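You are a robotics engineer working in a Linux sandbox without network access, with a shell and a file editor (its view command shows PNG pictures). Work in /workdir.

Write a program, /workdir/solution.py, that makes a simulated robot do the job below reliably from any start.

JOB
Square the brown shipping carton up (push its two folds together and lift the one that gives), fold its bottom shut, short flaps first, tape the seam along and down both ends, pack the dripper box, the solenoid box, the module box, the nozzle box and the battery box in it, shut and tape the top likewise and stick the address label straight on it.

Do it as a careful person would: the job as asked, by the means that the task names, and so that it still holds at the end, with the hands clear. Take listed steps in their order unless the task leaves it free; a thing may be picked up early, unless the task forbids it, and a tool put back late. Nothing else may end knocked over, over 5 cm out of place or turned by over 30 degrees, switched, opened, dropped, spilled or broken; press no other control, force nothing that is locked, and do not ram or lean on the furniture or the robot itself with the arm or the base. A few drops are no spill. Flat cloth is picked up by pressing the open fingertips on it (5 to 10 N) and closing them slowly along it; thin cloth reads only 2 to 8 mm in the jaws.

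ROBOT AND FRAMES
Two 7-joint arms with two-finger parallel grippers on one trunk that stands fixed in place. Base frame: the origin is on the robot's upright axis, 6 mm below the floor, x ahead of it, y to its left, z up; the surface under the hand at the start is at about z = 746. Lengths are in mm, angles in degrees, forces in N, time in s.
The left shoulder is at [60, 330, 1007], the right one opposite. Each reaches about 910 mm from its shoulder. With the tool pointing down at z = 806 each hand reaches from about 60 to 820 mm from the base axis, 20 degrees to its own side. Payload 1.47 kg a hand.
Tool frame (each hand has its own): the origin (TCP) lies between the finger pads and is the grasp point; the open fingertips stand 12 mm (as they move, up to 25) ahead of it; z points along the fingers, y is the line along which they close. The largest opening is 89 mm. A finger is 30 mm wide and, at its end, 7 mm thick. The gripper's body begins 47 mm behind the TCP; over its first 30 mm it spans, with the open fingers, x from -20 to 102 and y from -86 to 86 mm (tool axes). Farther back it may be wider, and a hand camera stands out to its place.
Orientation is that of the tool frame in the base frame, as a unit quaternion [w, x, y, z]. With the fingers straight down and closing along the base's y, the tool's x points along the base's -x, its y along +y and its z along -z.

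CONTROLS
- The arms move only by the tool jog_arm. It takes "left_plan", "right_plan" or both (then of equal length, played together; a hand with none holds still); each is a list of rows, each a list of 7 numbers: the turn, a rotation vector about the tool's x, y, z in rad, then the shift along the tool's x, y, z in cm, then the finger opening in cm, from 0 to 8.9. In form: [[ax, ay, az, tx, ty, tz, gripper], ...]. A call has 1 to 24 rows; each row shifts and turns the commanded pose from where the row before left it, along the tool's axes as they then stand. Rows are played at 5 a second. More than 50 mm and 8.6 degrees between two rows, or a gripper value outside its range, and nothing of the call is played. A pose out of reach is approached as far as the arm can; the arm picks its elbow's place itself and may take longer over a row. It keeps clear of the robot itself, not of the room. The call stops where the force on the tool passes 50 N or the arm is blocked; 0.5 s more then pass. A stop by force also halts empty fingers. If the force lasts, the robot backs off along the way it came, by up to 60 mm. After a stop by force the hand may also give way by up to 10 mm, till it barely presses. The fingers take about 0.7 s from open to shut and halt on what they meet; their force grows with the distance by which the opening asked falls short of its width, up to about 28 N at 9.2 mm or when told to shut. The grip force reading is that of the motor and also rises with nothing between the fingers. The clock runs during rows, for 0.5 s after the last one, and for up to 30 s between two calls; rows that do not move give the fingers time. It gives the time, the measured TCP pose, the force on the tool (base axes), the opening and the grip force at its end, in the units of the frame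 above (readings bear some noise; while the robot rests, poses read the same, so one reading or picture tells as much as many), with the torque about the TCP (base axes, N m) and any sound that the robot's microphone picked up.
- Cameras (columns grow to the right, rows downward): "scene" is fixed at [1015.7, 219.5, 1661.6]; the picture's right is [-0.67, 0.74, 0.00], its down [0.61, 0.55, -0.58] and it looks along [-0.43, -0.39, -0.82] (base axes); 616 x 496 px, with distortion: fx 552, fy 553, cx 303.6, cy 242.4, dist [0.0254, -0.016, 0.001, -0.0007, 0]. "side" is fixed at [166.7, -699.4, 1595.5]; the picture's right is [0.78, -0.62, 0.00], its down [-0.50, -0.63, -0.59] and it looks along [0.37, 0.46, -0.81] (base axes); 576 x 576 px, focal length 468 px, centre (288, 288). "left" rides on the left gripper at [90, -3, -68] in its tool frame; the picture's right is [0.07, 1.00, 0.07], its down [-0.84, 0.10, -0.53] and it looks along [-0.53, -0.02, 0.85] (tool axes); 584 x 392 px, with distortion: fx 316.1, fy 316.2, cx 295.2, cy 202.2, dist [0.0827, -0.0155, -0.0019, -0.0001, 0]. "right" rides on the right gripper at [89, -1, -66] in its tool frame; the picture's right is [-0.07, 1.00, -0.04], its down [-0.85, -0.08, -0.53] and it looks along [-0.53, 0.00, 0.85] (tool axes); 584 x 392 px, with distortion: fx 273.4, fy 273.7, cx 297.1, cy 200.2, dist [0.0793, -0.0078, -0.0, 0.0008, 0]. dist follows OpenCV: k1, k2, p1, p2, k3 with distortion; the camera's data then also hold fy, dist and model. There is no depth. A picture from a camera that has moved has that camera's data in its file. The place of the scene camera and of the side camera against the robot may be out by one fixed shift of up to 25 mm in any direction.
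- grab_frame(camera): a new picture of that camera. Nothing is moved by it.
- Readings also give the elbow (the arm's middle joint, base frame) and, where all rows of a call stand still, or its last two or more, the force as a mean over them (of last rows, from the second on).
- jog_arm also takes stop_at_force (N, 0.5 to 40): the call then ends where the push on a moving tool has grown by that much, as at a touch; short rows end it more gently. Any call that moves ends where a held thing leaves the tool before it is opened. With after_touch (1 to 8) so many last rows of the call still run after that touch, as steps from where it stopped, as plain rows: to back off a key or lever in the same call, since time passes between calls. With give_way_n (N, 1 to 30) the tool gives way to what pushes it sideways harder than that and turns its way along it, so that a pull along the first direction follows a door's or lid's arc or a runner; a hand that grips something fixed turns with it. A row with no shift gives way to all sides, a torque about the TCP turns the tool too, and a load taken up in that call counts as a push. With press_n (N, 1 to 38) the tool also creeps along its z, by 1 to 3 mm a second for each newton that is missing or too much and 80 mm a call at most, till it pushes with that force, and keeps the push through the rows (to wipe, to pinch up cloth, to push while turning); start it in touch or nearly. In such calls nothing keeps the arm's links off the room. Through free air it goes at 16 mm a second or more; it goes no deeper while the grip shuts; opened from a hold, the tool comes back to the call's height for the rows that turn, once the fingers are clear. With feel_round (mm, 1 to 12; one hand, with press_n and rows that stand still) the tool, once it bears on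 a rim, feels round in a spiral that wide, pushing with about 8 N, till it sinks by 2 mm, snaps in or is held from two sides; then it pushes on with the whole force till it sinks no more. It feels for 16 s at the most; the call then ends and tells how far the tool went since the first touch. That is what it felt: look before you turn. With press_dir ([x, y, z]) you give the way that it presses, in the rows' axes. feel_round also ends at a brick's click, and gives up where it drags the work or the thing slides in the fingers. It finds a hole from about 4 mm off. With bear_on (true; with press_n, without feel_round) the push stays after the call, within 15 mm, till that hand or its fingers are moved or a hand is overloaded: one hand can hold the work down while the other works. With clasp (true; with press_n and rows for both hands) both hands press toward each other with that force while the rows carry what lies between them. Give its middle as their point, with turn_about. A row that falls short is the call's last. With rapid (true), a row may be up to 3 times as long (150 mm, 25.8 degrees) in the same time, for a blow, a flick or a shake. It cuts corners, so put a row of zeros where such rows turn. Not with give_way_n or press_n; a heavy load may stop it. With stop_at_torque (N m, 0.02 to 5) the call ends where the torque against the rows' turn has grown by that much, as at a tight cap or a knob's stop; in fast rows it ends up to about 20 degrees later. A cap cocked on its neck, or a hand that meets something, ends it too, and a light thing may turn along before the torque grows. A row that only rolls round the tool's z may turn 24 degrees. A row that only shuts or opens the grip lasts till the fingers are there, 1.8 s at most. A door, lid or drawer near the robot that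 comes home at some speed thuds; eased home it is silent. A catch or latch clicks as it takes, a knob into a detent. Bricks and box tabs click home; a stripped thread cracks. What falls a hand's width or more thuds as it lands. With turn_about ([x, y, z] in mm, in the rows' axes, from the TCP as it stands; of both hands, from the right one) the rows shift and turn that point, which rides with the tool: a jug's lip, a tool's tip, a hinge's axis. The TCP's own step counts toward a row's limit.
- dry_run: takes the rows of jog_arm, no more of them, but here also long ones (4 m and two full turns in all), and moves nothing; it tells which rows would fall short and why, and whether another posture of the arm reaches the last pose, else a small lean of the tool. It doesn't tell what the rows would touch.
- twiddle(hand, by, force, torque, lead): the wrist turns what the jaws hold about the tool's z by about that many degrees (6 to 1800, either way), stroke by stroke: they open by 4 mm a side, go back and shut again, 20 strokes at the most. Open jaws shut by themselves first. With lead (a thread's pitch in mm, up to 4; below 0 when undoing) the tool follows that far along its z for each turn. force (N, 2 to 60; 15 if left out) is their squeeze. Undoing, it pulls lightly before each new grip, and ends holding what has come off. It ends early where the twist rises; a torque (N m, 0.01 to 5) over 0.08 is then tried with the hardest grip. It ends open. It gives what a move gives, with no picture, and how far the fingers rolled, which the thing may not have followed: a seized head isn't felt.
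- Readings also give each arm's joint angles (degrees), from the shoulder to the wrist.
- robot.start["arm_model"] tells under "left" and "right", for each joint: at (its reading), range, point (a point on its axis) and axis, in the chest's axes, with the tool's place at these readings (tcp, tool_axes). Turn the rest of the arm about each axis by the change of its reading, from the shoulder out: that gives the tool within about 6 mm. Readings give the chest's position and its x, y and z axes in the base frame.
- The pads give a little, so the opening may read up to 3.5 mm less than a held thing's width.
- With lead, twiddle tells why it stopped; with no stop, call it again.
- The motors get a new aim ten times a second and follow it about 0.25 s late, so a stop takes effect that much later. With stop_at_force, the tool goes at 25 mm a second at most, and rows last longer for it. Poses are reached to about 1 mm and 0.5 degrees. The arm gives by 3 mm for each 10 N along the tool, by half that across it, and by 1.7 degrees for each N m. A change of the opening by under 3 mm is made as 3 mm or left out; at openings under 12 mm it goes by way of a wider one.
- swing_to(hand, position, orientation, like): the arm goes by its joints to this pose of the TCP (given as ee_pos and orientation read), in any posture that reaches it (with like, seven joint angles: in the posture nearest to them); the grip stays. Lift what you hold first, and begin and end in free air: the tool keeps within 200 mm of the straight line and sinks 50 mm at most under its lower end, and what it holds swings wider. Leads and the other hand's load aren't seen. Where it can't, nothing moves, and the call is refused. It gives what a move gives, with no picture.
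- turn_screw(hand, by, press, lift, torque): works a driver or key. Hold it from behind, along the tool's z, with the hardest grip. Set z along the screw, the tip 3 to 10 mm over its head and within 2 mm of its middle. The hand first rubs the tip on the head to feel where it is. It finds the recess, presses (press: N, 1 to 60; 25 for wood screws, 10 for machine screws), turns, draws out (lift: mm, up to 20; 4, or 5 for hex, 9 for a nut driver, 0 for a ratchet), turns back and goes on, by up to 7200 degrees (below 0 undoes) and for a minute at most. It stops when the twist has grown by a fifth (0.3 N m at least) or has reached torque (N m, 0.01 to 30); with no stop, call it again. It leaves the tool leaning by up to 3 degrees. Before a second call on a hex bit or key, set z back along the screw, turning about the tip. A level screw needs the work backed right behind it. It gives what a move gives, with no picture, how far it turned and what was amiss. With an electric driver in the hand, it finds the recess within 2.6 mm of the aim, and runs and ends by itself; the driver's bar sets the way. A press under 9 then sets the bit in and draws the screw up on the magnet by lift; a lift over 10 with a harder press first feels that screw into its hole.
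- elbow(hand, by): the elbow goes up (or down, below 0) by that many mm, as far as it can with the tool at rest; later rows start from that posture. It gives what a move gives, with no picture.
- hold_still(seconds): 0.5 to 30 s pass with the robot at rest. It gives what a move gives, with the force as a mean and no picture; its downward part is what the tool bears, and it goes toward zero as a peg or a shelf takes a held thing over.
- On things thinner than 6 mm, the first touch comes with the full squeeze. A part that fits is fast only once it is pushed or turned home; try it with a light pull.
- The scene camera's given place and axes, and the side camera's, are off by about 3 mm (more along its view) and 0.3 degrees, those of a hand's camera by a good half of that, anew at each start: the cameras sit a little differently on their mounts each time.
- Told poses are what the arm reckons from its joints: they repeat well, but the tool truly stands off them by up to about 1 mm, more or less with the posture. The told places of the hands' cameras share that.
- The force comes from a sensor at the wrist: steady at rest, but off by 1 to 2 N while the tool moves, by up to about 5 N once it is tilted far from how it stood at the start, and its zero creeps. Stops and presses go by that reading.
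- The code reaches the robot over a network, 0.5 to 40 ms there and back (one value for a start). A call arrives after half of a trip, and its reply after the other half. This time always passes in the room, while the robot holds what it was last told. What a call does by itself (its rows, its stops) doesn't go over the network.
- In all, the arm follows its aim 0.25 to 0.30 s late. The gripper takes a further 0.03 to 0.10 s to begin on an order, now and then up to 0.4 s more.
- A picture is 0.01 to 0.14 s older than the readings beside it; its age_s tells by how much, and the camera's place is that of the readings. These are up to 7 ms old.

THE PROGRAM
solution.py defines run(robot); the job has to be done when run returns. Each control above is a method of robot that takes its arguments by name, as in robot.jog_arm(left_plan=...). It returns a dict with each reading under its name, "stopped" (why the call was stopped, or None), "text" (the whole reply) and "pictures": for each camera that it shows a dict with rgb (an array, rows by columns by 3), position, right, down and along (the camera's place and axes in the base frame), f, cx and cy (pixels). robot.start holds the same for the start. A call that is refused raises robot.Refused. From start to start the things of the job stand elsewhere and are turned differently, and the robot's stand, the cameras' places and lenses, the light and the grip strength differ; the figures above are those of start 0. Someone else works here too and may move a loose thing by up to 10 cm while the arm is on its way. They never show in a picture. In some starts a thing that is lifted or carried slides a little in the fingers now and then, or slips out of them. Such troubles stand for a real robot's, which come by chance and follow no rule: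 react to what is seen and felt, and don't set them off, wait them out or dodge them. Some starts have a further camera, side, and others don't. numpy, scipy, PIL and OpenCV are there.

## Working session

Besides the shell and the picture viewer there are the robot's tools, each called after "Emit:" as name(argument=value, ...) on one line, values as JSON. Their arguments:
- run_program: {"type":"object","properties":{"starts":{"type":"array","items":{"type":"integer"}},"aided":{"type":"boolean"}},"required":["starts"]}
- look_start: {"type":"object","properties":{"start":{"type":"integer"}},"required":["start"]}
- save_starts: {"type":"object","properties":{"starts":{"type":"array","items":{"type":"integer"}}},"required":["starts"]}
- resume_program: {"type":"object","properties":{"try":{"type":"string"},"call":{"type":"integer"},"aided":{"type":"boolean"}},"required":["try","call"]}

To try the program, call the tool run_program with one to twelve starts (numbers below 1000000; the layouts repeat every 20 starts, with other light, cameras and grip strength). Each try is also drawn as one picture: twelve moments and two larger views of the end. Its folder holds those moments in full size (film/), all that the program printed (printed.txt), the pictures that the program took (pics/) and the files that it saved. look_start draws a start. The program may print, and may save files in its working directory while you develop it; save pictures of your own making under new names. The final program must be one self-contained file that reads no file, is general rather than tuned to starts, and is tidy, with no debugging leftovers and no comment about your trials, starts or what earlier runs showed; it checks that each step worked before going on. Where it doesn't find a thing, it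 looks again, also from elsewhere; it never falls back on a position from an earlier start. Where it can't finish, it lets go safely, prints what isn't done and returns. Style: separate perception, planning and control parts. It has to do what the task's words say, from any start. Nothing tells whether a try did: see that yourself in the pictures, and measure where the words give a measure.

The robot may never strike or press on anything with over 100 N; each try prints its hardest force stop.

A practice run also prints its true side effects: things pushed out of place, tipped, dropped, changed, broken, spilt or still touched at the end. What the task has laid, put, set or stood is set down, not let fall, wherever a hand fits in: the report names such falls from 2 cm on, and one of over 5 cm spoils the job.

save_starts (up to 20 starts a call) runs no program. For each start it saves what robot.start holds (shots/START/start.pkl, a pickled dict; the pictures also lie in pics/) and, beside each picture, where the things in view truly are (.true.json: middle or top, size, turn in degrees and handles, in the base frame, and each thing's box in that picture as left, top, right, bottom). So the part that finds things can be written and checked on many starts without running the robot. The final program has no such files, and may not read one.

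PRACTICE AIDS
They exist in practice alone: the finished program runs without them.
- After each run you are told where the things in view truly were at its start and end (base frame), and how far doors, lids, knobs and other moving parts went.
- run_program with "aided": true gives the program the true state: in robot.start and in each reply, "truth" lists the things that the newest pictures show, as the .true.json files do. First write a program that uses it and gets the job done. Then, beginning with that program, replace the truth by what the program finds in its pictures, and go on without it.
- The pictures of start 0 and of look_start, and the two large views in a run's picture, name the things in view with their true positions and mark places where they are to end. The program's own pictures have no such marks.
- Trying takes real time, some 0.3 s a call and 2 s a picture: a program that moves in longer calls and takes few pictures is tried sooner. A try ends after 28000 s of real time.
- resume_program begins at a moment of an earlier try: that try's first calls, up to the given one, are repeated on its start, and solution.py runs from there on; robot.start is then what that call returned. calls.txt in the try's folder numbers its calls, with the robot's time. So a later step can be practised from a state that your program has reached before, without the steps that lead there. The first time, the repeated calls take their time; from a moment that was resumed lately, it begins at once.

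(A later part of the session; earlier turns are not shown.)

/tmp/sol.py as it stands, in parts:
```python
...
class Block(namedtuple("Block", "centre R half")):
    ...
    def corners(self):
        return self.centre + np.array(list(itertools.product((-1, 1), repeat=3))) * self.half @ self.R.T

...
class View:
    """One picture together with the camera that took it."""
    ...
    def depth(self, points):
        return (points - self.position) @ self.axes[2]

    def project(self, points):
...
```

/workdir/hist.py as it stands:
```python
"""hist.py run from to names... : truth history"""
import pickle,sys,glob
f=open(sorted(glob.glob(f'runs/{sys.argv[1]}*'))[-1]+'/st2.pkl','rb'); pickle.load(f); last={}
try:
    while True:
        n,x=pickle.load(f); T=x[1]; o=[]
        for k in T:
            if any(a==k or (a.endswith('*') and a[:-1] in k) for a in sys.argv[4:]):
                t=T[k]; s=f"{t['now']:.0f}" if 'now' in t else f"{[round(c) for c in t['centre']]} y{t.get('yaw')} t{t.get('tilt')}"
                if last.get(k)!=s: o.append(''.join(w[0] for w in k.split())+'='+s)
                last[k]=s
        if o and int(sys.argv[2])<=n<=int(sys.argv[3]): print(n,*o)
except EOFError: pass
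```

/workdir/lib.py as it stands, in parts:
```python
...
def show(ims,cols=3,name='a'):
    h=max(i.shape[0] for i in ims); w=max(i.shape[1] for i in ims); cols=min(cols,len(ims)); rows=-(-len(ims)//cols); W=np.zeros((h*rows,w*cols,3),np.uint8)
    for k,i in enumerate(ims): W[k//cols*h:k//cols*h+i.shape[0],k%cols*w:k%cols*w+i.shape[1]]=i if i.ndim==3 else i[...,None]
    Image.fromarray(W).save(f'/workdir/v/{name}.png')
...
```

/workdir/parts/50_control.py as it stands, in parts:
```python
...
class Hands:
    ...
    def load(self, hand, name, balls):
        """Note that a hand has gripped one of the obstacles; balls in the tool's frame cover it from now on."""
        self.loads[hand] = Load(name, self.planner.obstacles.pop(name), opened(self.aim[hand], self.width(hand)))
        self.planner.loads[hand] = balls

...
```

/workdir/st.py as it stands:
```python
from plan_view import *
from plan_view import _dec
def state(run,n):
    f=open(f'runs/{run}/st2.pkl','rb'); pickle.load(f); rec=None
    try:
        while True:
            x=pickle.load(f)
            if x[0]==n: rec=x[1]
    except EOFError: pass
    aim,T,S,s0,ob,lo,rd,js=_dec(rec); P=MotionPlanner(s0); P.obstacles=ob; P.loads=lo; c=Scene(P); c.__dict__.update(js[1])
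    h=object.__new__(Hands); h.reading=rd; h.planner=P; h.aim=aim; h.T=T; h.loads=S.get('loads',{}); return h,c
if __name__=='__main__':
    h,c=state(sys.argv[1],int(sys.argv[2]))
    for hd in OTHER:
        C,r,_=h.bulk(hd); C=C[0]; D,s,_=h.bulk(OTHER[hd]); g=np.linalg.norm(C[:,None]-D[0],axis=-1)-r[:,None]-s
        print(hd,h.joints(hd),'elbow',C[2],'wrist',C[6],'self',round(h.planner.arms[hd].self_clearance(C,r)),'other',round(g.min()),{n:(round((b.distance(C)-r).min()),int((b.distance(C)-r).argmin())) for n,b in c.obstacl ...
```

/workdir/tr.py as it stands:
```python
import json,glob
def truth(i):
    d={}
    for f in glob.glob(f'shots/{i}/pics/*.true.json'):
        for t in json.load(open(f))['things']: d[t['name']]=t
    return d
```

Emit:
run_program(starts=[42,45,46,48], aided=true)

```text
start 42: the program ran to its end; ended at 671 s after 353 calls; force stops 0; side effects: none; picture: runs/054_start42/film.png
truly, at the start (base frame, mm): brown shipping carton middle [443.0, -189.0, 732.0], turned -88.0 degrees; dripper box middle [364.0, 100.0, 750.0], turned -92.0 degrees; brown shipping carton inside top [403.0, -190.0, 824.0], turned -88.0 degrees; solenoid box middle [390.0, 282.0, 752.0], turned 84.0 degrees; module box middle [434.0, 75.0, 747.0], turned 68.0 degrees; nozzle box middle [558.0, 97.0, 745.0], turned -40.0 degrees; battery box middle [467.0, 176.0, 741.0], turned 158.0 degrees; address label middle [687.0, 145.0, 806.0], turned -102.0 degrees; brown shipping carton left wall middle [442.0, -169.0, 739.0], turned to 2.0 degrees (shut 90.0, open 0.0); brown shipping carton left top flap middle [529.0, -165.0, 739.0], turned to 0.0 degrees (shut 90.0, open 0.0); brown shipping carton front top flap middle [534.0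, -185.0, 732.0], turned to 0.0 degrees (shut 90.0, open 0.0); brown shipping carton back wall middle [450.0, -369.0, 742.0], turned to 178.0 degrees (shut 90.0, open 0.0); brown shipping carton left bottom flap middle [354.0, -172.0, 739.0], turned to 0.0 degrees (shut 90.0, open 0.0); brown shipping carton back top flap middle [541.0, -365.0, 742.0], turned to 0.0 degrees (shut 90.0, open 0.0); brown shipping carton front bottom flap middle [351.0, -193.0, 732.0], turned to 0.0 degrees (shut 90.0, open 0.0); brown shipping carton right wall middle [451.0, -389.0, 735.0], turned to 2.0 degrees (shut 90.0, open 0.0)
truly, at the end (base frame, mm): brown shipping carton middle [542.0, -157.0, 778.0], turned -85.0 degrees; dripper box middle [513.0, -213.0, 757.0], turned -96.0 degrees; brown shipping carton inside top [451.0, -166.0, 738.0], turned -85.0 degrees; solenoid box middle [386.0, -134.0, 759.0], turned -85.0 degrees; module box middle [458.0, -214.0, 754.0], turned -83.0 degrees; nozzle box middle [456.0, -121.0, 752.0], turned 96.0 degrees; battery box middle [457.0, -126.0, 778.0], turned -85.0 degrees; address label middle [687.0, 145.0, 806.0], turned -102.0 degrees; brown shipping carton front top flap middle [506.0, -161.0, 851.0], turned to 52.5 degrees (shut 90.0, open 0.0); brown shipping carton back top flap middle [395.0, -169.0, 851.0], turned to 52.3 degrees (shut 90.0, open 0.0); brown shipping carton left top flap middle [443.0, -99.0, 821.0], turned to 88.2 degrees (shut 90.0, open 0.0); brown shipping carton right top flap middle [457.0, -231.0, 821.0], turned to 88.3 degrees (shut 90.0, open 0.0); brown shipping carton left wall middle [440.0, -54.0, 778.0], turned to 90.8 degrees (shut 90.0, open 0.0); brown shipping carton right wall middle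 [461.0, -276.0, 778.0], turned to 90.8 degrees (shut 90.0, open 0.0); brown shipping carton back wall middle [359.0, -172.0, 778.0], turned to 89.2 degrees (shut 90.0, open 0.0); brown shipping carton left bottom flap middle [443.0, -99.0, 736.0], turned to 89.7 degrees (shut 90.0, open 0.0)
truly, parts that move: brown shipping carton left wall turns from 90 (shut) to 0 (open) degrees: 2 at the start, 2 to 135 on the way, 90.8 at the end; brown shipping carton left top flap turns from 90 (shut) to 0 (open) degrees: 0 at the start, 0 to 97.9 on the way, 88.2 at the end; brown shipping carton front top flap turns from 90 (shut) to 0 (open) degrees: 0 at the start, -2 to 90.3 on the way, 52.5 at the end; brown shipping carton back wall turns from 90 (shut) to 0 (open) degrees: 178 at the start, 45 to 178 on the way, 89.2 at the end; brown shipping carton left bottom flap turns from 90 (shut) to 0 (open) degrees: 0 at the start, 0 to 115.6 on the way, 89.7 at the end; brown shipping carton back top flap turns from 90 (shut) to 0 (open) degrees: 0 at the start, 0 to 90.3 on the way, 52.3 at the end; brown shipping carton front bottom flap turns from 90 (shut) to 0 (open) degrees: 0 at the start, 0 to 90.3 on the way, 90 at the end; brown shipping carton right wall turns from 90 (shut) to 0 (open) degrees: 2 at the start, 2 to 135 on the way, 90.8 at the end
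#13 survey ben;   fit tube [0.82] [ 0.2 -0.2] [-1.4 -4.7]
#32 square car;   chose place to work  23 ([480.0, -165.0], -80) 1s
#33 swing posture off by 13
#34 swing posture off by 19
#51 stand cart; #90 fold botto;   held [ 1.5 -2.  -5.3]
#136 {'heard': 'snap'}
#153 tape botto;   chose room to turn t 18 ([450.0, -165.0], -85) 2s
#164 swing posture off by 8
#165 swing posture off by 4
#179 turn carto; #182 swing posture off by 4
#183 swing posture off by 4
#204 NOWAY right reach push_home 1 now [ 47. -35. -47. 114. -25.  91. -85.] 165.0
why right -56 [-73.  17. 115. 120. -38.  90. 138.] self 140 {'carton': (2, 10, 8), 'other': (-56, 0, 10, 0, 20)} slack 36 J 7 jump 14 bend 115 lost 0 / 20
#213 pack dripp;   close solenoid 8
#223 NOWAY left reach bring_in 1 now [-39. -28.  47. 150.  26.  52.  72.] 98.0
why left -49 [  6.  79. 114.  77. -84. 116.   2.] self 139 {'other': (-49, 2, 10, 0, 11)} slack 20 J 2 jump 4 bend 77 lost 0 / 8
  fit open [0.8] [ 1.4 -3.9] [-0.3  1.2]
#245 pack solen;   close module 8
#270 pack modul;   close nozzle 9
#290 pack nozzl; #295 swing posture off by 5
  close battery 5
#314 pack batte; EXC fold:2075 > fold_long:2068 > bear:1627 Failed('the left hand finds nothing firm to press on') #351
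#353 end, real 807s cpu 29s

start 45: the program ran to its end; ended at 538 s after 305 calls; force stops 0; side effects: none; picture: runs/054_start45/film.png
truly, at the start (base frame, mm): brown shipping carton middle [517.0, -98.0, 732.0], turned -99.0 degrees; dripper box middle [347.0, 263.0, 750.0], turned 35.0 degrees; brown shipping carton inside top [478.0, -92.0, 824.0], turned -99.0 degrees; solenoid box middle [455.0, 98.0, 752.0], turned -31.0 degrees; module box middle [568.0, 205.0, 747.0], turned 33.0 degrees; nozzle box middle [321.0, 79.0, 745.0], turned -41.0 degrees; battery box middle [331.0, -18.0, 741.0], turned -171.0 degrees; address label middle [648.0, 110.0, 806.0], turned -90.0 degrees; brown shipping carton back bottom flap middle [399.0, -262.0, 742.0], turned to 0.0 degrees (shut 90.0, open 0.0); brown shipping carton back wall middle [490.0, -276.0, 742.0], turned to 178.0 degrees (shut 90.0, open 0.0); brown shipping carton back top flap middle [580.0, -290.0, 742.0], turned to 0.0 degrees (shut 90.0, open 0.0); brown shipping carton front bottom flap middle [427.0, -84.0, 732.0], turned to 0.0 degrees (shut 90.0, open 0.0); brown shipping carton left bottom flap middle [433.0, -65.0, 739.0], turned to 0.0 degrees (shut 90.0, open 0.0); brown shipping carton left wall middle [520.0, -78.0, 739.0], turned to 2.0 degrees (shut 90.0, open 0.0); brown shipping carton front top flap middle [607.0, -112.0, 732.0], turned to 0.0 degrees (shut 90.0, open 0.0); brown shipping carton left top flap middle [606.0, -91.0, 739.0], turned to 0.0 degrees (shut 90.0, open 0.0)
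truly, at the end (base frame, mm): brown shipping carton middle [548.0, -194.0, 778.0], turned -89.0 degrees; dripper box middle [519.0, -243.0, 758.0], turned -94.0 degrees; brown shipping carton inside top [456.0, -196.0, 738.0], turned -89.0 degrees; solenoid box middle [398.0, -160.0, 760.0], turned 90.0 degrees; module box middle [568.0, 205.0, 747.0], turned 33.0 degrees; nozzle box middle [321.0, 79.0, 745.0], turned -41.0 degrees; battery box middle [331.0, -18.0, 741.0], turned -171.0 degrees; address label middle [648.0, 110.0, 806.0], turned -90.0 degrees; label feeder middle [674.0, 110.0, 768.0], turned -90.0 degrees; brown shipping carton right top flap middle [459.0, -308.0, 865.0], turned to 0.1 degrees (shut 90.0, open 0.0); brown shipping carton left top flap middle [454.0, -85.0, 865.0], turned to -0.0 degrees (shut 90.0, open 0.0); brown shipping carton back top flap middle [365.0, -198.0, 869.0], turned to 1.4 degrees (shut 90.0, open 0.0); red tape gun middle [460.0, -507.0, 759.0], turned -6.0 degrees; brown shipping carton right wall middle [458.0, -308.0, 778.0], turned to 89.9 degrees (shut 90.0, open 0.0); brown shipping carton front top flap middle [548.0, -194.0, 869.0], turned to 0.1 degrees (shut 90.0, open 0.0); brown shipping carton left wall middle [454.0, -85.0, 778.0], turned to 89.9 degrees (shut 90.0, open 0.0)
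truly, parts that move: brown shipping carton back bottom flap turns from 90 (shut) to 0 (open) degrees: 0 at the start, -0.8 to 90.3 on the way, 90.2 at the end; brown shipping carton back wall turns from 90 (shut) to 0 (open) degrees: 178 at the start, 45 to 178 on the way, 90.1 at the end; brown shipping carton back top flap turns from 90 (shut) to 0 (open) degrees: 0 at the start, -0.3 to 1.6 on the way, 1.4 at the end; brown shipping carton front bottom flap turns from 90 (shut) to 0 (open) degrees: 0 at the start, 0 to 90.3 on the way, 90.2 at the end; brown shipping carton left bottom flap turns from 90 (shut) to 0 (open) degrees: 0 at the start, 0 to 115.1 on the way, 89.9 at the end; brown shipping carton left wall turns from 90 (shut) to 0 (open) degrees: 2 at the start, 2 to 135 on the way, 89.9 at the end; brown shipping carton front top flap turns from 90 (shut) to 0 (open) degrees: 0 at the start, 0 to 1.2 on the way, 0.1 at the end; brown shipping carton left top flap turns from 90 (shut) to 0 (open) degrees: 0 at the start, 0 to 0 on the way, -0 at the end
#17 survey ben;   fit tube [0.84] [-1.  -2.2] [-2.4 -4.8]
#34 square car;   chose place to work  18 ([480.0, -165.0], -80) 0s
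  fit open [0.81] [0.7 6. ] [-0.2  0.5]
#47 stand cart; #48 swing posture off by 6
#49 swing posture off by 5
#90 fold botto; #96 swing posture off by 4
  held [-0.2 -2.5 -2.3]
#140 {'heard': 'snap'}
#148 swing posture off by 5
#159 tape botto;   chose room to turn t 18 ([450.0, -195.0], -90) 10s
#165 swing posture off by 5
#168 swing posture off by 4
#178 swing posture off by 5
  fit open [0.8] [0.6 4. ] [ 0.4 -0.1]
#193 turn carto; #211 swing posture off by 4
#212 REFUSED swing_to it found no way there; nothing moved
#223 NOWAY right reach push_home 1 now [ 44. -64. -41. 136. -44.  74. -72.] 157.0
why right -49 [-59.  39. 109. 119. -51. 105. 152.] self 143 {'other': (-49, 17, 10, 0, 11)} slack 8 J 7 jump 5 bend 113 lost 0 / 20
  fit open [0.8] [1.7 4. ] [1.9 0.8]
#232 pack dripp;   close solenoid 5
#246 NOWAY left reach bring_in 1 now [ 132.  -37.  -93.  124.  -43.   62. -149.] 47.0
why left -43 [ 13.  75. 108.  66. -83. 112.  -5.] self 146 {'other': (-43, 4, 10, 0, 24)} slack 25 J 2 jump 5 bend 66 lost 0 / 8
#267 pack solen; trying again: the fingers have come down on something at the module box
trying again: the fingers have come down on something at the module box
trying again: the fingers have come down on something at the module box
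trying again: the fingers have come down on something at the module box
EXC pack:2205 > insist:1918 > bring_in:2178 > take_box:2170 > lift_box:2149 Failed('the fingers have come down on something at the module box') #303
#305 end, real 649s cpu 39s

start 46: the program ran to its end; ended at 540 s after 290 calls; force stops 0; side effects: none; picture: runs/054_start46/film.png
truly, at the start (base frame, mm): brown shipping carton middle [529.0, -159.0, 743.0], turned -104.0 degrees; dripper box middle [491.0, 277.0, 761.0], turned 178.0 degrees; brown shipping carton inside top [490.0, -150.0, 835.0], turned -104.0 degrees; solenoid box middle [490.0, 43.0, 763.0], turned -84.0 degrees; module box middle [422.0, 151.0, 758.0], turned -18.0 degrees; nozzle box middle [810.0, 47.0, 756.0], turned 137.0 degrees; battery box middle [389.0, -8.0, 752.0], turned 170.0 degrees; address label middle [589.0, 67.0, 817.0], turned -92.0 degrees; brown shipping carton back top flap middle [575.0, -355.0, 754.0], turned to 0.0 degrees (shut 90.0, open 0.0); brown shipping carton right top flap middle [566.0, -374.0, 746.0], turned to -0.0 degrees (shut 90.0, open 0.0); brown shipping carton front top flap middle [617.0, -181.0, 743.0], turned to 0.0 degrees (shut 90.0, open 0.0); brown shipping carton left top flap middle [618.0, -160.0, 750.0], turned to 0.0 degrees (shut 90.0, open 0.0); brown shipping carton back wall middle [486.0, -334.0, 754.0], turned to 178.0 degrees (shut 90.0, open 0.0); brown shipping carton right wall middle [481.0, -354.0, 746.0], turned to 2.0 degrees (shut 90.0, open 0.0); brown shipping carton left wall middle [533.0, -139.0, 750.0], turned to 2.0 degrees (shut 90.0, open 0.0); leaflet middle [869.0, -234.0, 874.0], turned -100.0 degrees
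truly, at the end (base frame, mm): brown shipping carton middle [545.0, -234.0, 789.0], turned -85.0 degrees; dripper box middle [522.0, -280.0, 769.0], turned 95.0 degrees; brown shipping carton inside top [453.0, -242.0, 749.0], turned -85.0 degrees; solenoid box middle [489.0, 43.0, 763.0], turned -84.0 degrees; module box middle [422.0, 151.0, 758.0], turned -18.0 degrees; nozzle box middle [810.0, 47.0, 756.0], turned 137.0 degrees; battery box middle [389.0, -8.0, 752.0], turned 170.0 degrees; address label middle [507.0, 72.0, 800.0], turned -93.0 degrees; brown shipping carton left top flap middle [443.0, -130.0, 876.0], turned to 0.5 degrees (shut 90.0, open 0.0); brown shipping carton back top flap middle [363.0, -248.0, 880.0], turned to 1.4 degrees (shut 90.0, open 0.0); label feeder middle [615.0, 66.0, 779.0], turned -92.0 degrees; brown shipping carton left wall middle [443.0, -129.0, 789.0], turned to 90.8 degrees (shut 90.0, open 0.0); brown shipping carton front top flap middle [545.0, -234.0, 880.0], turned to -0.2 degrees (shut 90.0, open 0.0); brown shipping carton right top flap middle [463.0, -352.0, 876.0], turned to 0.0 degrees (shut 90.0, open 0.0); brown shipping carton left bottom flap middle [446.0, -175.0, 747.0], turned to 89.9 degrees (shut 90.0, open 0.0); brown shipping carton back wall middle [361.0, -248.0, 789.0], turned to 89.2 degrees (shut 90.0, open 0.0)
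truly, parts that move: brown shipping carton back top flap turns from 90 (shut) to 0 (open) degrees: 0 at the start, -0.1 to 2.9 on the way, 1.4 at the end; brown shipping carton right top flap turns from 90 (shut) to 0 (open) degrees: -0 at the start, -0 to -0 on the way, 0 at the end; brown shipping carton front top flap turns from 90 (shut) to 0 (open) degrees: 0 at the start, -0.2 to 1.5 on the way, -0.2 at the end; brown shipping carton left top flap turns from 90 (shut) to 0 (open) degrees: 0 at the start, -0.1 to 0.5 on the way, 0.5 at the end; brown shipping carton back wall turns from 90 (shut) to 0 (open) degrees: 178 at the start, 45 to 178 on the way, 89.2 at the end; brown shipping carton right wall turns from 90 (shut) to 0 (open) degrees: 2 at the start, 2 to 135 on the way, 90.8 at the end; brown shipping carton left wall turns from 90 (shut) to 0 (open) degrees: 2 at the start, 2 to 135 on the way, 90.8 at the end; brown shipping carton left bottom flap turns from 90 (shut) to 0 (open) degrees: 0 at the start, 0 to 115.3 on the way, 89.9 at the end
#12 survey ben;   chose room to square 18 ([506.0, -246.0], -114) 3s
  fit tube [0.8] [-0.6 15.3] [ 1.8 -3.7]
#48 square car;   chose place to work  20 ([480.0, -180.0], -80) 0s
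#51 swing posture off by 5
#63 stand cart; #105 fold botto;   held [ 2.3 -2.1 -3.1]
#153 {'heard': 'snap'}
  fit taped [0.74] [1.9 2.7] [1.  0.3]
#171 tape botto;   chose room to turn t 21 ([450.0, -240.0], -85) 25s
  fit open [0.75] [2.8 4.9] [1.4 1.1]
#202 turn carto; #227 NOWAY right reach push_home 1 now [-153.   53.  146.  138.  -30.   64.  -84.] 154.0
why right -57 [-102.  -36.  103.   97. -175.  -73.  -92.] self 12 {'carton': (15, 8, 9), 'other': (-57, 0, 10, 0, 20)} slack 0 J 5 jump 7 bend 88 lost 0 / 20
#245 pack dripp; #249 swing posture off by 6
#251 swing posture off by 5
trying again: the fingers have come down on something at the solenoid box
trying again: the fingers have come down on something at the solenoid box
  close solenoid 15
trying again: the solenoid box has been moved
  close solenoid 16
trying again: the solenoid box has been moved
  close solenoid 15
EXC pack:2205 > insist:1918 > bring_in:2178 > take_box:2170 > lift_box:2152 Failed('the solenoid box has been moved') #288
#290 end, real 669s cpu 53s

start 48: the program ran to its end; ended at 677 s after 367 calls; force stops 0; side effects: pk nozzle was dropped, not set down; picture: runs/054_start48/film.png
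truly, at the start (base frame, mm): brown shipping carton middle [402.0, -223.0, 744.0], turned -90.0 degrees; dripper box middle [397.0, -36.0, 762.0], turned -75.0 degrees; brown shipping carton inside top [362.0, -223.0, 836.0], turned -90.0 degrees; solenoid box middle [263.0, 177.0, 764.0], turned -81.0 degrees; module box middle [379.0, 106.0, 759.0], turned 105.0 degrees; nozzle box middle [462.0, 29.0, 757.0], turned 81.0 degrees; battery box middle [359.0, 256.0, 753.0], turned -169.0 degrees; address label middle [620.0, 95.0, 818.0], turned -100.0 degrees; brown shipping carton left top flap middle [489.0, -203.0, 751.0], turned to 0.0 degrees (shut 90.0, open 0.0); brown shipping carton front top flap middle [493.0, -223.0, 744.0], turned to 0.0 degrees (shut 90.0, open 0.0); brown shipping carton left wall middle [402.0, -203.0, 751.0], turned to 2.0 degrees (shut 90.0, open 0.0); brown shipping carton back top flap middle [492.0, -403.0, 754.0], turned to 0.0 degrees (shut 90.0, open 0.0); leaflet middle [712.0, -216.0, 875.0], turned -89.0 degrees; brown shipping carton back wall middle [401.0, -403.0, 754.0], turned to 178.0 degrees (shut 90.0, open 0.0); brown shipping carton right top flap middle [489.0, -423.0, 747.0], turned to -0.0 degrees (shut 90.0, open 0.0); brown shipping carton left bottom flap middle [314.0, -202.0, 751.0], turned to 0.0 degrees (shut 90.0, open 0.0)
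truly, at the end (base frame, mm): brown shipping carton middle [571.0, -312.0, 790.0], turned -77.0 degrees; dripper box middle [553.0, -363.0, 769.0], turned 100.0 degrees; brown shipping carton inside top [481.0, -333.0, 750.0], turned -77.0 degrees; solenoid box middle [419.0, -303.0, 771.0], turned 102.0 degrees; module box middle [492.0, -317.0, 766.0], turned -77.0 degrees; nozzle box middle [470.0, -239.0, 782.0], turned -77.0 degrees; battery box middle [359.0, 256.0, 753.0], turned -169.0 degrees; address label middle [620.0, 95.0, 818.0], turned -100.0 degrees; label feeder middle [646.0, 91.0, 780.0], turned -100.0 degrees; brown shipping carton left wall middle [455.0, -223.0, 790.0], turned to 90.5 degrees (shut 90.0, open 0.0); brown shipping carton left top flap middle [455.0, -222.0, 877.0], turned to -1.4 degrees (shut 90.0, open 0.0); brown shipping carton left bottom flap middle [465.0, -268.0, 748.0], turned to 89.8 degrees (shut 90.0, open 0.0); leaflet middle [712.0, -216.0, 875.0], turned -89.0 degrees; brown shipping carton front bottom flap middle [526.0, -322.0, 744.0], turned to 90.1 degrees (shut 90.0, open 0.0); brown shipping carton back bottom flap middle [436.0, -342.0, 744.0], turned to 90.1 degrees (shut 90.0, open 0.0); brown shipping carton front top flap middle [572.0, -312.0, 881.0], turned to -1.5 degrees (shut 90.0, open 0.0)
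truly, parts that move: brown shipping carton left top flap turns from 90 (shut) to 0 (open) degrees: 0 at the start, -3.1 to 0.7 on the way, -1.4 at the end; brown shipping carton front top flap turns from 90 (shut) to 0 (open) degrees: 0 at the start, -2.3 to 1.1 on the way, -1.5 at the end; brown shipping carton left wall turns from 90 (shut) to 0 (open) degrees: 2 at the start, 2 to 135 on the way, 90.5 at the end; brown shipping carton back top flap turns from 90 (shut) to 0 (open) degrees: 0 at the start, 0 to 1.5 on the way, 1.1 at the end; brown shipping carton back wall turns from 90 (shut) to 0 (open) degrees: 178 at the start, 45 to 178 on the way, 89.5 at the end; brown shipping carton right top flap turns from 90 (shut) to 0 (open) degrees: -0 at the start, -0 to -0 on the way, 0 at the end; brown shipping carton left bottom flap turns from 90 (shut) to 0 (open) degrees: 0 at the start, -0.1 to 117 on the way, 89.8 at the end; brown shipping carton right wall turns from 90 (shut) to 0 (open) degrees: 2 at the start, 2 to 135 on the way, 90.5 at the end
ng posture off by 6
  fit open [0.76] [2.3 5. ] [0.9 1.7]
#188 turn carto; #219 NOWAY right reach push_home 1 now [ 52. -38. -49. 114. -28.  93. -81.] 146.0
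why right -52 [ 52. -17. -25. 129. -36.  80. 120.] self 136 {'carton': (12, 10, 8), 'other': (-52, 0, 10, 0, 20)} slack 38 J 4 jump 5 bend 123 lost 0 / 20
#228 pack dripp;   close solenoid 10
#242 NOWAY left reach bring_in 1 now [ -43.  -22.   65.  139. -155.  -54.  -76.] 25.0
why left -56 [ 25.  64.  87.  50. -67. 105.  -3.] self 162 {'other': (-56, 0, 9, 0, 16)} slack 39 J 2 jump 7 bend 50 lost 0 / 8
#245 REFUSED swing_to it found no way there; nothing moved
#246 swing posture off by 6
#255 NOWAY right reach push_home 1 now [  5. -22. -19. 116.  -7.  85.  78.] 162.0
why right -11 [-60.  72. 116. 114. -59. 100. 142.] self 126 {'other': (-11, 0, 15, 0, 23)} slack 28 J 7 jump 6 bend 114 lost 0 / 18
#264 pack solen; #270 swing posture off by 9
  close module 12
#278 NOWAY left reach bring_in 1 now [ 23.  -6.  13. 137.  -2.  52. 144.] 85.0
why left -55 [ 28.  64.  83.  43. -66.  99.  -7.] self 162 {'other': (-55, 4, 10, 0, 23)} slack 39 J 2 jump 8 bend 43 lost 0 / 8
#280 swing posture off by 4
#281 swing posture off by 9
#290 NOWAY right reach push_home 1 now [  9. -22. -22. 116.  -8.  85.  79.] 164.0
why right -22 [-61.  81. 119. 118. -58.  99. 145.] self 142 {'other': (-22, 20, 10, 0, 19)} slack 22 J 2 jump 4 bend 116 lost 0 / 22
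  fit open [0.78] [31.9  1.2] [0.5 0. ]
  fit open [0.75] [29.9  2.7] [0.9 0.5]
  fit open [0.76] [29.   1.5] [ 0.6 -0.1]
#314 pack modul; #316 NOWAY right reach lift_box 1 now [ 41. -21. -10. 115. -29.  88. 126.] 165.0
why right -62 [-123.  -56.  141.   55. -148.  -78.  123.] self 12 {'other': (-62, 2, 10, 0, 19)} slack 17 J 6 jump 4 bend 55 lost 0 / 5
  close nozzle 25
trying again: the nozzle box has been moved
#327 NOWAY right reach lift_box 1 now [ 59.  12. -19.  95.   4.  73. -43.] 13.0
why right -17 [  7.  23.  39. 108. -17.  55. -29.] self 139 {'other': (-17, 0, 19, 0, 23)} slack 70 J 4 jump 3 bend 108 lost 0 / 5
  close nozzle 7
trying again: the nozzle does not come to stand where it should
#343 {'heard': 'thud'}
trying again: the nozzle does not come to stand where it should
  fit open [0.73] [0.3 0.4] [0.1 0. ]
trying again: the nozzle does not come to stand where it should
  fit open [0.74] [-0.2 -0.3] [-0.1  0.2]
EXC pack:2205 > insist:1918 > bring_in:2183 > set_down:1925 Failed('the nozzle does not come to stand where it should') #362
#367 end, real 780s cpu 38s
```

```bash
cd /workdir; sed -n '/^#315 /,$p' runs/054_start42/trace.txt | cut -c1-170; python3 hist.py 054_start42 320 352 '*top flap' 2>&1 | tail -22 | cut -c1-200
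```

```text
#315 t599 jog_a fold_short._approach_both | l [440.  -52.  970.6] F[-0.2 -0.1  0. ] w0.0 
#316 t602 jog_a fold_short._approach_both | r [ 465.2 -283.   971.1] F[-0.4 -0.4  0.2] w0.0 
#317 t602 jog_a fold_short._approach_both | r [ 464.9 -281.5  970.8] F[-0.8 -0.5  0.3] w0.0 
#318 t604 jog_a lead_flaps.move | l [439.8 -53.4 935.1] F[-1.5  0.2  7. ] w0.0 | r [ 464.8 -281.4  934.1] F[-3.2 -0.6  7.8] w0.0 
#319 t605 jog_a press_along.bear | l [439.8 -53.9 935. ] F[-2.1  0.4 10.7] w0.0 
#320 t606 jog_a press_along.bear | r [ 464.8 -281.4  933.9] F[-5.8 -0.9 12.5] w0.0 
#321 t608 jog_a press_along.move | l [444.4 -94.6 920.4] F[-1.9  0.4  6.1] w0.0 | r [ 461.9 -240.4  920.6] F[-1.1 -0.2  8.3] w0.0 
#322 t610 jog_a lead_flaps.move | l [ 446.2 -106.9  843.5] F[-0.1  0.1  4.3] w0.0 | r [ 460.  -227.   842.8] F[ 0.3 -0.1  4.7] w0.0 
#323 t620 hold_ fold_short.wait  
#324 t623 jog_a fold_short.move | l [442.5 -75.6 965.3] F[ 0.   0.3 -0.2] w0.0 | r [ 463.  -256.4  964.4] F[-0.4 -0.6  0.2] w0.0 
#325 t626 jog_a fold_long._approach | l [539.7 -80.2 971.9] F[0.1 0.2 0.5] w0.0 
#326 t629 jog_a fold_long._approach | r [ 423.2 -168.3  974.3] F[-0.2 -0.5  0.3] w88.8 
#327 t630 jog_a fold_long._approach | r [ 422.5 -170.3  973.5] F[-0.5 -0.5  0.2] w88.8 
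#328 t632 jog_a fold_long.move | r [ 447.9 -168.1  897.4] F[-0.2 -0.5  0.3] w88.8 
#329 t634 jog_a fold_long.move | r [ 448.8 -166.9  835. ] F[-0.3 -0.3  4.7] w90.0 
#330 t636 jog_a lead_flaps.move | l [540.4 -79.2 936.8] F[-0.1  1.3  6.4] w0.0 
#331 t636 jog_a press_along.bear | l [541.1 -79.4 936.5] F[-0.1  2.7  9.6] w0.0 
#332 t637 jog_a press_along.bear | l [542.4 -78.9 936.1] F[-0.6  4.4 12.5] w0.0 
#333 t639 jog_a press_along.move | l [498.7 -84.2 920.8] F[-0.3  1.3  8.3] w0.0 
#334 t640 jog_a lead_flaps.move | l [487.7 -85.  912.8] F[ 3.2 -0.1  2.3] w0.0 
#335 t643 jog_a fold_long.move | r [ 423.4 -170.5  973.9] F[-0.6 -0.3  0.2] w88.8 
#336 t645 jog_a fold_long.move | l [486.8 -85.7 861.3] F[1.7 0.4 7.2] w0.0 
#337 t646 jog_a fold_long.bear | l [486.2 -86.  858.1] F[0.5 0.8 7. ] w0.0 
#338 t647 jog_a fold_long.bear | l [486.  -85.8 855.1] F[0.3 0.9 6.6] w0.0 
#339 t648 jog_a fold_long.bear | l [485.8 -86.  852.3] F[0.4 1.  6.9] w0.0 
#340 t648 jog_a fold_long.bear | l [485.9 -86.  852. ] F[-2.8  3.  11.6] w0.0 
#341 t650 jog_a fold_long.move | r [ 362.8 -222.5  974.2] F[-0.3 -0.6  0.5] w0.0 
#342 t651 jog_a lead_flaps.move | r [ 364.3 -222.1  938.5] F[-1.7  0.1  7.4] w0.0 
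#343 t652 jog_a press_along.bear | r [ 364.7 -222.2  938.4] F[-0.9 -2.2 11.4] w0.0 
#344 t654 jog_a press_along.move | r [ 411.4 -217.2  924.7] F[-1.5 -1.4  6.6] w0.0 
#345 t657 jog_a lead_flaps.move | r [ 457.3 -212.5  850.8] F[-1.3 -2.1  3.2] w0.0 
#346 t658 jog_a fold_long.bear | r [ 457.1 -212.5  848.9] F[-1.7 -2.1  6.7] w0.0 
#347 t658 jog_a fold_long.bear | r [ 457.1 -212.5  848.8] F[-3.7 -3.1 10.9] w0.0 
#348 t664 jog_a fold_long.move | l [448.4 -78.1 854. ] F[0.3 0.7 0.7] w55.9 
#349 t665 jog_a fold_long.bear | l [447.4 -78.2 850.4] F[-0.1  0.4  0.9] w55.9 
#350 t665 jog_a fold_long.bear | l [448.2 -78.5 849.7] F[-1.6  1.4  5.2] w56.4 
#351 t667 jog_a fold_long.bear | l [449.5 -79.2 850.1] F[ 1.9 -4.2  8.8] w52.8 
#352 t669 jog_a clear_hands.withdraw | l [447.6 -78.1 994.5] F[0.1 0.2 0.7] w55.7 
#353 t671 jog_a clear_hands.withdraw | r [ 456.7 -211.7  995.6] F[-0.9 -0.3  0. ] w0.0 
```

```bash
cd /workdir && cat hist.py; sed -n '/^#268 /,/^#282 /p' runs/054_start45/trace.txt | cut -c1-170;  sed -n '/^#246 /,/^#275 /p' runs/054_start46/trace.txt | grep -v swing | cut -c1-170
```

```text
"""hist.py run from to names... : truth history"""
import pickle,sys,glob
f=open(sorted(glob.glob(f'runs/{sys.argv[1]}*'))[-1]+'/st2.pkl','rb'); pickle.load(f); last={}
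try:
    while True:
        n,x=pickle.load(f); T=x[1]; o=[]
        for k in T:
            if any(a==k or (a.endswith('*') and a[:-1] in k) for a in sys.argv[4:]):
                t=T[k]; s=f"{t['now']:.0f}" if 'now' in t else f"{[round(c) for c in t['centre']]} y{t.get('yaw')} t{t.get('tilt')}"
                if last.get(k)!=s: o.append(''.join(w[0] for w in k.split())+'='+s)
                last[k]=s
        if o and int(sys.argv[2])<=n<=int(sys.argv[3]): print(n,*o)
except EOFError: pass
#268 t484 jog_a picture._approach | l [568.5 256.2 970.8] F[-0.2 -0.1  0.4] w88.8 
#269 t484 jog_a picture._approach | l [567.2 256.8 970.3] F[0.4 0.2 0.5] w88.8 
#270 pic left
#271 t489 jog_a lift_box.reach | l [570.7 204.9 872.9] F[ 0.3 -0.1  0.1] w67.5 
#272 t490 jog_a lift_box.move | l [570.6 205.3 812.3] F[ 0.4 -0.1  0.4] w67.5 
#273 t492 jog_a lift_box.move | l [572.  206.  775.8] F[0.3 1.5 1.7] w67.5 {'stopped': 'touch'}
#274 t495 jog_a clear_hands.withdraw | l [ 573.3  202.8 1000.8] F[ 0.5 -0.1  0. ] w67.5 
#275 t497 jog_a clear_hands.withdraw | r [ 409.  -450.6 1098.1] F[ 0.1  0.2 -0.3] w88.8 
#276 t498 jog_a picture._approach | l [533.7 162.6 969.7] F[ 0.8 -0.3  0.1] w88.8 
#277 t499 jog_a picture._approach | l [531.7 165.5 971. ] F[ 0.5 -0.9  0.2] w88.8 
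#278 pic left
#279 t501 jog_a lift_box.reach | l [554.4 200.  873. ] F[ 0.6  0.2 -0.1] w67.5 
#280 t502 jog_a lift_box.move | l [554.6 200.1 813.7] F[ 0.4 -0.3  0.6] w67.5 
#281 t504 jog_a lift_box.move | l [554.  200.5 769.8] F[ 0.4 -0.3  0.3] w67.5 {'stopped': 'touch'}
#282 t507 jog_a clear_hands.withdraw | l [ 554.6  199.4 1000.9] F[ 0.6 -0.2 -0.1] w67.5 
#246 t478 jog_a picture._approach | l [490.   96.1 983.4] F[-2.  -0.2 -0.3] w88.8 
#247 t479 jog_a picture._approach | l [490.4  94.2 984.7] F[-1.6 -0.3  0. ] w88.8 
#248 pic left
#253 t488 jog_a lift_box.reach | l [492.4  42.5 893. ] F[-0.3  0.  -0.1] w65.9 
#254 t489 jog_a lift_box.move | l [492.8  42.6 834.9] F[-0.1  1.3  5.3] w66.8 
#255 t490 jog_a lift_box.move | l [496.8  42.6 832.1] F[-1.5  1.1  3.1] w67.2 {'stopped': 'touch'}
#256 t493 jog_a clear_hands.withdraw | l [ 497.8   42.5 1010.5] F[-0.5  0.2  0. ] w65.9 
#257 t494 jog_a clear_hands.withdraw | r [ 415.6 -196.1 1128.3] F[ 0.1 -0.8 -0.6] w88.8 
#258 t497 jog_a picture._approach | l [438.4  42.2 985.4] F[0.3 1.  1.4] w88.8 
#259 pic left
#260 t500 jog_a lift_box.reach | l [491.6  45.2 891.2] F[-0.9 -0.1  0.1] w65.9 
#261 t501 jog_a lift_box.reach | l [490.5  46.1 893.2] F[-0.5  0.4  0.2] w65.9 
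#262 t502 jog_a lift_box.move | l [491.2  44.8 834.4] F[-0.8  2.   4.5] w66.4 
#263 t503 jog_a lift_box.move | l [493.3  44.9 831.5] F[-2.9  0.5  0. ] w65.9 {'stopped': 'touch'}
#264 t506 jog_a clear_hands.withdraw | l [ 494.3   45.6 1012.1] F[-0.2  0.9 -0.2] w65.9 
#265 t506 jog_a clear_hands.withdraw | r [ 415.6 -195.8 1129.1] F[ 0.1 -0.6 -0.7] w88.8 
#266 t510 jog_a picture._approach | l [436.9  46.2 985.8] F[0.  1.7 1. ] w88.8 
#267 t510 jog_a picture._approach | l [436.2  44.2 985.8] F[0.2 1.6 0.9] w88.8 
#268 pic left
#269 t512 jog_a lift_box.reach | l [493.1  29.6 917.6] F[-0.5  0.2 -0.5] w62.0 
#270 t513 jog_a lift_box.move | l [493.6  29.7 857.5] F[-0.9  0.1  0.3] w62.0 
#271 t516 jog_a lift_box.move | l [493.2  29.9 808. ] F[ 0.   0.3 -0.4] w62.0 
#272 pic left
#273 t519 jog_a clear_hands.withdraw | l [ 493.3   29.6 1011.4] F[-0.4  0.2 -0.2] w62.0 
#274 t519 jog_a clear_hands.withdraw | r [ 415.7 -196.  1130.1] F[ 0.2 -0.6 -0.8] w88.8 
#275 t521 jog_a picture._approach | l [438.4  30.6 997.3] F[0.  1.2 0.8] w88.8 
```

```bash
cd /workdir && cat >> st.py <<'E'
E
cat > ov.py <<'E'
"""ov.py run:call ... : pictures with the scene's blocks (as known one call later) drawn in -> v/a.png"""
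import sys; args=sys.argv[1:]; sys.argv=sys.argv[:1]
from st import *
import lib
def draw(im,v,b,col,k):
    c=b.corners()
    if v.depth(c).min()<30: return
    p=(v.project(c)*k).astype(int)
    for i in range(8):
        for j in (1,2,4):
            if i<i^j: cv2.line(im,tuple(p[i]),tuple(p[i^j]),col,1)
ims=[]; K=float(os.environ.get('K',1))
for a in args:
    run,n=a.split(':'); run=sorted(glob.glob(f'runs/{run.replace("_","_start") if "start" not in run else run}'))[-1][5:]
    for n in map(int,n.split(',')):
        x=pickle.load(open(glob.glob(f'runs/{run}/p{n:04d}_*.pkl')[0],'rb')); v=View(x[0]); h,sc=state(run,n)
        im=cv2.resize(v.rgb,None,fx=K,fy=K,interpolation=cv2.INTER_CUBIC)
        if not os.environ.get('RAW'):
            for name,b in {**sc.obstacles,**sc.packed}.items():
                if name not in ('bench','wall','back','mast','carton'): draw(im,v,b,(255,0,255),K)
            if sc.carton: draw(im,v,sc.carton,(0,255,255),K)
        cv2.putText(im,f'{run[-2:]}#{n}',(5,15),0,.5,(255,255,0)); ims.append(im)
lib.show(ims,int(os.environ.get('C',2)))
E
head -12 plan_view.py; python3 ov.py 054_45:270,278 054_46:248,259
```

```text
from lib import *
import sys,os
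RESUME=None; exec(open('parts_dev/dev.py').read().split('class Hands')[0])
def draw(ob,bench,label,k,extra=(),S=.27):
    im=np.full((int(950*S),int(1400*S),3),255,np.uint8)
    P=lambda p: np.int32(np.stack([(600-p[...,1])*S,(1050-p[...,0])*S],-1))
    def poly(b,c,t=-1):
        h=cv2.convexHull(P(b.corners())); cv2.fillConvexPoly(im,h,c) if t<0 else cv2.polylines(im,[h],True,c,t)
    poly(bench,(235,225,200))
    col=dict(carton=(170,120,80),gun=(200,60,60),leaflet=(190,190,190),feeder=(50,50,50),dripper=(0,160,0),solenoid=(255,0,0),module=(0,160,160),nozzle=(0,0,255),battery=(220,190,0))
    for n,c in col.items():
        if n in ob: poly(ob[n],c)
```

View /workdir/v/a.png

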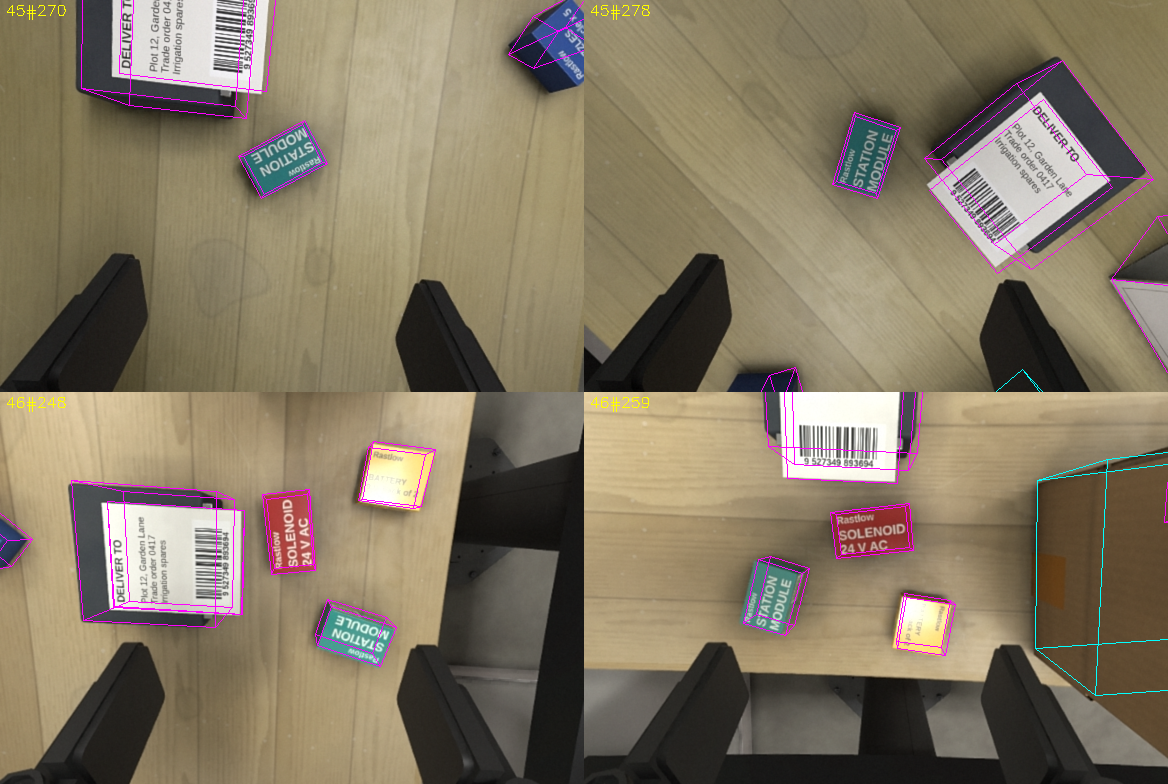

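```bash
cd /workdir && grep " pic " runs/054_start48/trace.txt | awk '{printf "%s%s ", $1, substr($3,1,1)}'; echo; grep " pic " runs/054_start42/trace.txt | awk '{printf "%s%s ", $1, substr($3,1,1)}'; echo; sed -n '/^#282 /,/^#300 /p' runs/054_start48/trace.txt | grep -v swing | cut -c1-150; python3 hist.py 054_start48 188 345 carton 'box*' | cut -c1-200
```

```text
#1l #2r #4r #6r #8l #14l #17r #33l #49r #89r #91r #96r #103r #144l #146l #149r #188l #191l #193l #196l #206l #219l #228r #230l #238l #255l #264r #266l #274l #290l #299r #306r #314r #316l #322r #327l #333r #344r #352r #359r 
#1l #2r #4r #6r #8l #16r #32l #51r #90r #93r #96r #102r #147l #150l #153r #179l #181l #189l #204l #213r #215l #219l #234l #245l #247l #251l #263l #270l #273l #277l #290l #294l #300l #314l 
#284 t522 jog_a set_down.move | l [ 465.2 -221.8  781.4] F[0.  0.5 0.3] w43.6 {'stopped': 'touch'}
#285 t524 jog_a set_down.grip | l [ 465.  -222.9  780.9] F[ 0.2  0.1 -0.2] w50.8 
#286 t525 jog_a bring_in.shift | l [ 465.1 -222.7  823.5] F[ 0.2  0.1 -0.3] w50.8 
#287 t526 jog_a bring_in.move | l [ 464.8 -222.5 1003.1] F[ 0.3  0.2 -0.2] w50.8 
#288 t528 jog_a picture._approach | l [ 436.  -151.7 1116.2] F[-0.2  0.  -0.3] w88.8 
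#289 t529 jog_a picture._approach | l [ 435.6 -150.6 1114.5] F[-0.3 -0.2 -0.4] w88.8 
#290 pic left
#291 t533 jog_a push_home.reach | l [ 411.6  329.4 1096. ] F[ 0.3  0.3 -0.2] w88.8 
#292 t534 jog_a push_home.reach | l [ 409.8  330.3 1097.2] F[ 0.3  0.4 -0.2] w88.8 
#293 t537 jog_a push_home.reach | r [ 459.6 -185.7 1002.7] F[0.1 0.  0.7] w0.0 
#294 t539 jog_a push_home.move | r [ 460.  -185.1  821. ] F[-0.3 -0.5  0.8] w0.0 
#295 t541 jog_a push_home.move | r [ 459.8 -185.8  782.8] F[-0.5  1.   2.5] w0.0 
#296 t545 jog_a push_home.move | r [ 466.3 -220.3  818.9] F[-0.6 -0.4  0.9] w0.0 
#297 t546 jog_a push_home.move | r [ 466.3 -219.3 1001.8] F[ 0.6 -0.1  0.5] w0.0 
#298 t548 jog_a picture._approach | r [ 417.9 -195.8 1128.1] F[0.2 0.  0.9] w88.8 
#299 pic right
#300 t551 jog_a push_home.reach | r [ 468.8 -215.4 1002. ] F[0.3 0.3 0.9] w0.0 
208 db=[301, -18, 762] y-77.0 t0
209 db=[300, -17, 771] y-77.0 t0
210 db=[301, -17, 872] y-78.0 t0
211 db=[552, 12, 1013] y-113.0 t24
212 db=[533, -147, 999] y172.0 t14
213 db=[476, -283, 983] y101.0 t0
214 db=[475, -284, 770] y101.0 t0
215 db=[475, -283, 770] y101.0 t0
225 c=[546, -225, 790] y-79.0 t90 db=[526, -277, 770] y97.0 t0
241 sb=[263, 177, 775] y-81.0 t0
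242 sb=[263, 178, 875] y-81.0 t0
244 sb=[457, -84, 1069] y-42.0 t57
246 sb=[540, -121, 1177] y21.0 t72
247 sb=[612, -114, 1220] y51.0 t73
248 sb=[637, -119, 1119] y80.0 t43
249 sb=[437, -202, 985] y101.0 t0
250 sb=[438, -202, 772] y100.0 t0
261 sb=[395, -209, 772] y100.0 t0
275 mb=[379, 106, 759] y106.0 t0
276 mb=[379, 105, 759] y106.0 t0
277 mb=[379, 105, 769] y106.0 t0
278 mb=[378, 106, 869] y106.0 t0
279 mb=[379, 106, 869] y106.0 t0
280 mb=[430, 28, 935] y74.0 t6
281 mb=[464, -47, 1006] y44.0 t10
282 mb=[483, -142, 1012] y-17.0 t5
283 mb=[465, -224, 987] y-79.0 t0
284 sb=[395, -210, 772] y100.0 t0 mb=[466, -225, 767] y-79.0 t0
285 mb=[466, -226, 766] y-80.0 t5
295 c=[547, -233, 790] y-80.0 t90 db=[527, -285, 770] y96.0 t0 sb=[396, -216, 772] y99.0 t0 mb=[468, -234, 766] y-80.0 t5
296 c=[555, -257, 790] y-78.0 t90 db=[536, -309, 770] y98.0 t0 sb=[403, -244, 772] y101.0 t0 mb=[476, -264, 773] y-79.0 t18
297 db=[536, -308, 770] y98.0 t0 mb=[475, -259, 766] y-79.0 t5
302 c=[556, -261, 790] y-79.0 t90 db=[536, -312, 770] y98.0 t0 sb=[404, -247, 771] y101.0 t0 mb=[476, -263, 766] y-79.0 t5
303 c=[563, -284, 790] y-78.0 t90 db=[544, -336, 770] y99.0 t0 sb=[411, -273, 771] y102.0 t0 mb=[485, -294, 774] y-78.0 t21
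304 mb=[483, -288, 766] y-78.0 t5
310 c=[564, -289, 790] y-78.0 t90 db=[545, -340, 770] y98.0 t0 sb=[412, -277, 771] y101.0 t0 mb=[485, -292, 766] y-79.0 t5
311 c=[571, -312, 790] y-77.0 t90 db=[553, -363, 769] y100.0 t0 sb=[419, -303, 771] y102.0 t0 mb=[493, -323, 774] y-77.0 t21
312 db=[553, -363, 770] y100.0 t0 mb=[491, -316, 766] y-77.0 t5
334 nb=[464, 29, 757] y83.0 t0
336 nb=[464, 29, 767] y83.0 t0
337 nb=[463, 29, 868] y83.0 t0
338 nb=[480, -289, 991] y-77.0 t0
339 nb=[480, -289, 866] y-77.0 t0
340 db=[553, -363, 769] y100.0 t0 mb=[491, -316, 766] y-77.0 t0 nb=[481, -289, 798] y-77.0 t0
342 mb=[491, -317, 766] y-77.0 t5 nb=[480, -289, 999] y-77.0 t0
343 mb=[492, -317, 766] y-77.0 t5 nb=[470, -239, 782] y-77.0 t90
```

```bash
cd /workdir && RAW=1 python3 ov.py 054_48:290,333 054_42:290,314; python3 hist.py 054_start42 188 345 carton 'box*' | grep -v ', \(8[0-9][0-9]\|9[0-9][0-9]\|1[0-9][0-9][0-9]\)\]' | cut -c1-200
```

```text
190 db=[362, 100, 750] y-91.0 t0
192 db=[363, 100, 759] y-91.0 t0
199 c=[542, -158, 778] y-85.0 t90 db=[466, -213, 758] y-84.0 t0
200 db=[466, -213, 757] y-84.0 t0
210 db=[513, -213, 757] y-96.0 t0
220 sb=[391, 282, 752] y84.0 t0
222 sb=[391, 281, 762] y84.0 t0
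229 sb=[437, -128, 759] y-84.0 t0
242 sb=[387, -133, 759] y-85.0 t0
254 mb=[434, 75, 757] y68.0 t0
257 mb=[455, -159, 754] y-84.0 t0
266 mb=[455, -160, 754] y-84.0 t0
267 mb=[459, -214, 754] y-84.0 t0
278 nb=[558, 96, 745] y-41.0 t0
280 nb=[558, 97, 755] y-41.0 t0
285 nb=[457, -122, 752] y96.0 t0
286 nb=[456, -121, 752] y96.0 t0
301 bb=[468, 177, 741] y158.0 t0
303 bb=[468, 177, 751] y158.0 t0
309 sb=[387, -134, 759] y-85.0 t0 nb=[456, -122, 752] y96.0 t0 bb=[458, -126, 778] y-85.0 t1
310 nb=[456, -121, 752] y96.0 t0 bb=[458, -126, 778] y-85.0 t0
318 c=[543, -158, 778] y-85.0 t90 nb=[456, -122, 752] y96.0 t0
335 c=[542, -157, 778] y-85.0 t90 sb=[386, -134, 759] y-85.0 t0 mb=[458, -214, 754] y-83.0 t0 nb=[456, -121, 752] y96.0 t0 bb=[457, -126, 778] y-85.0 t0
```

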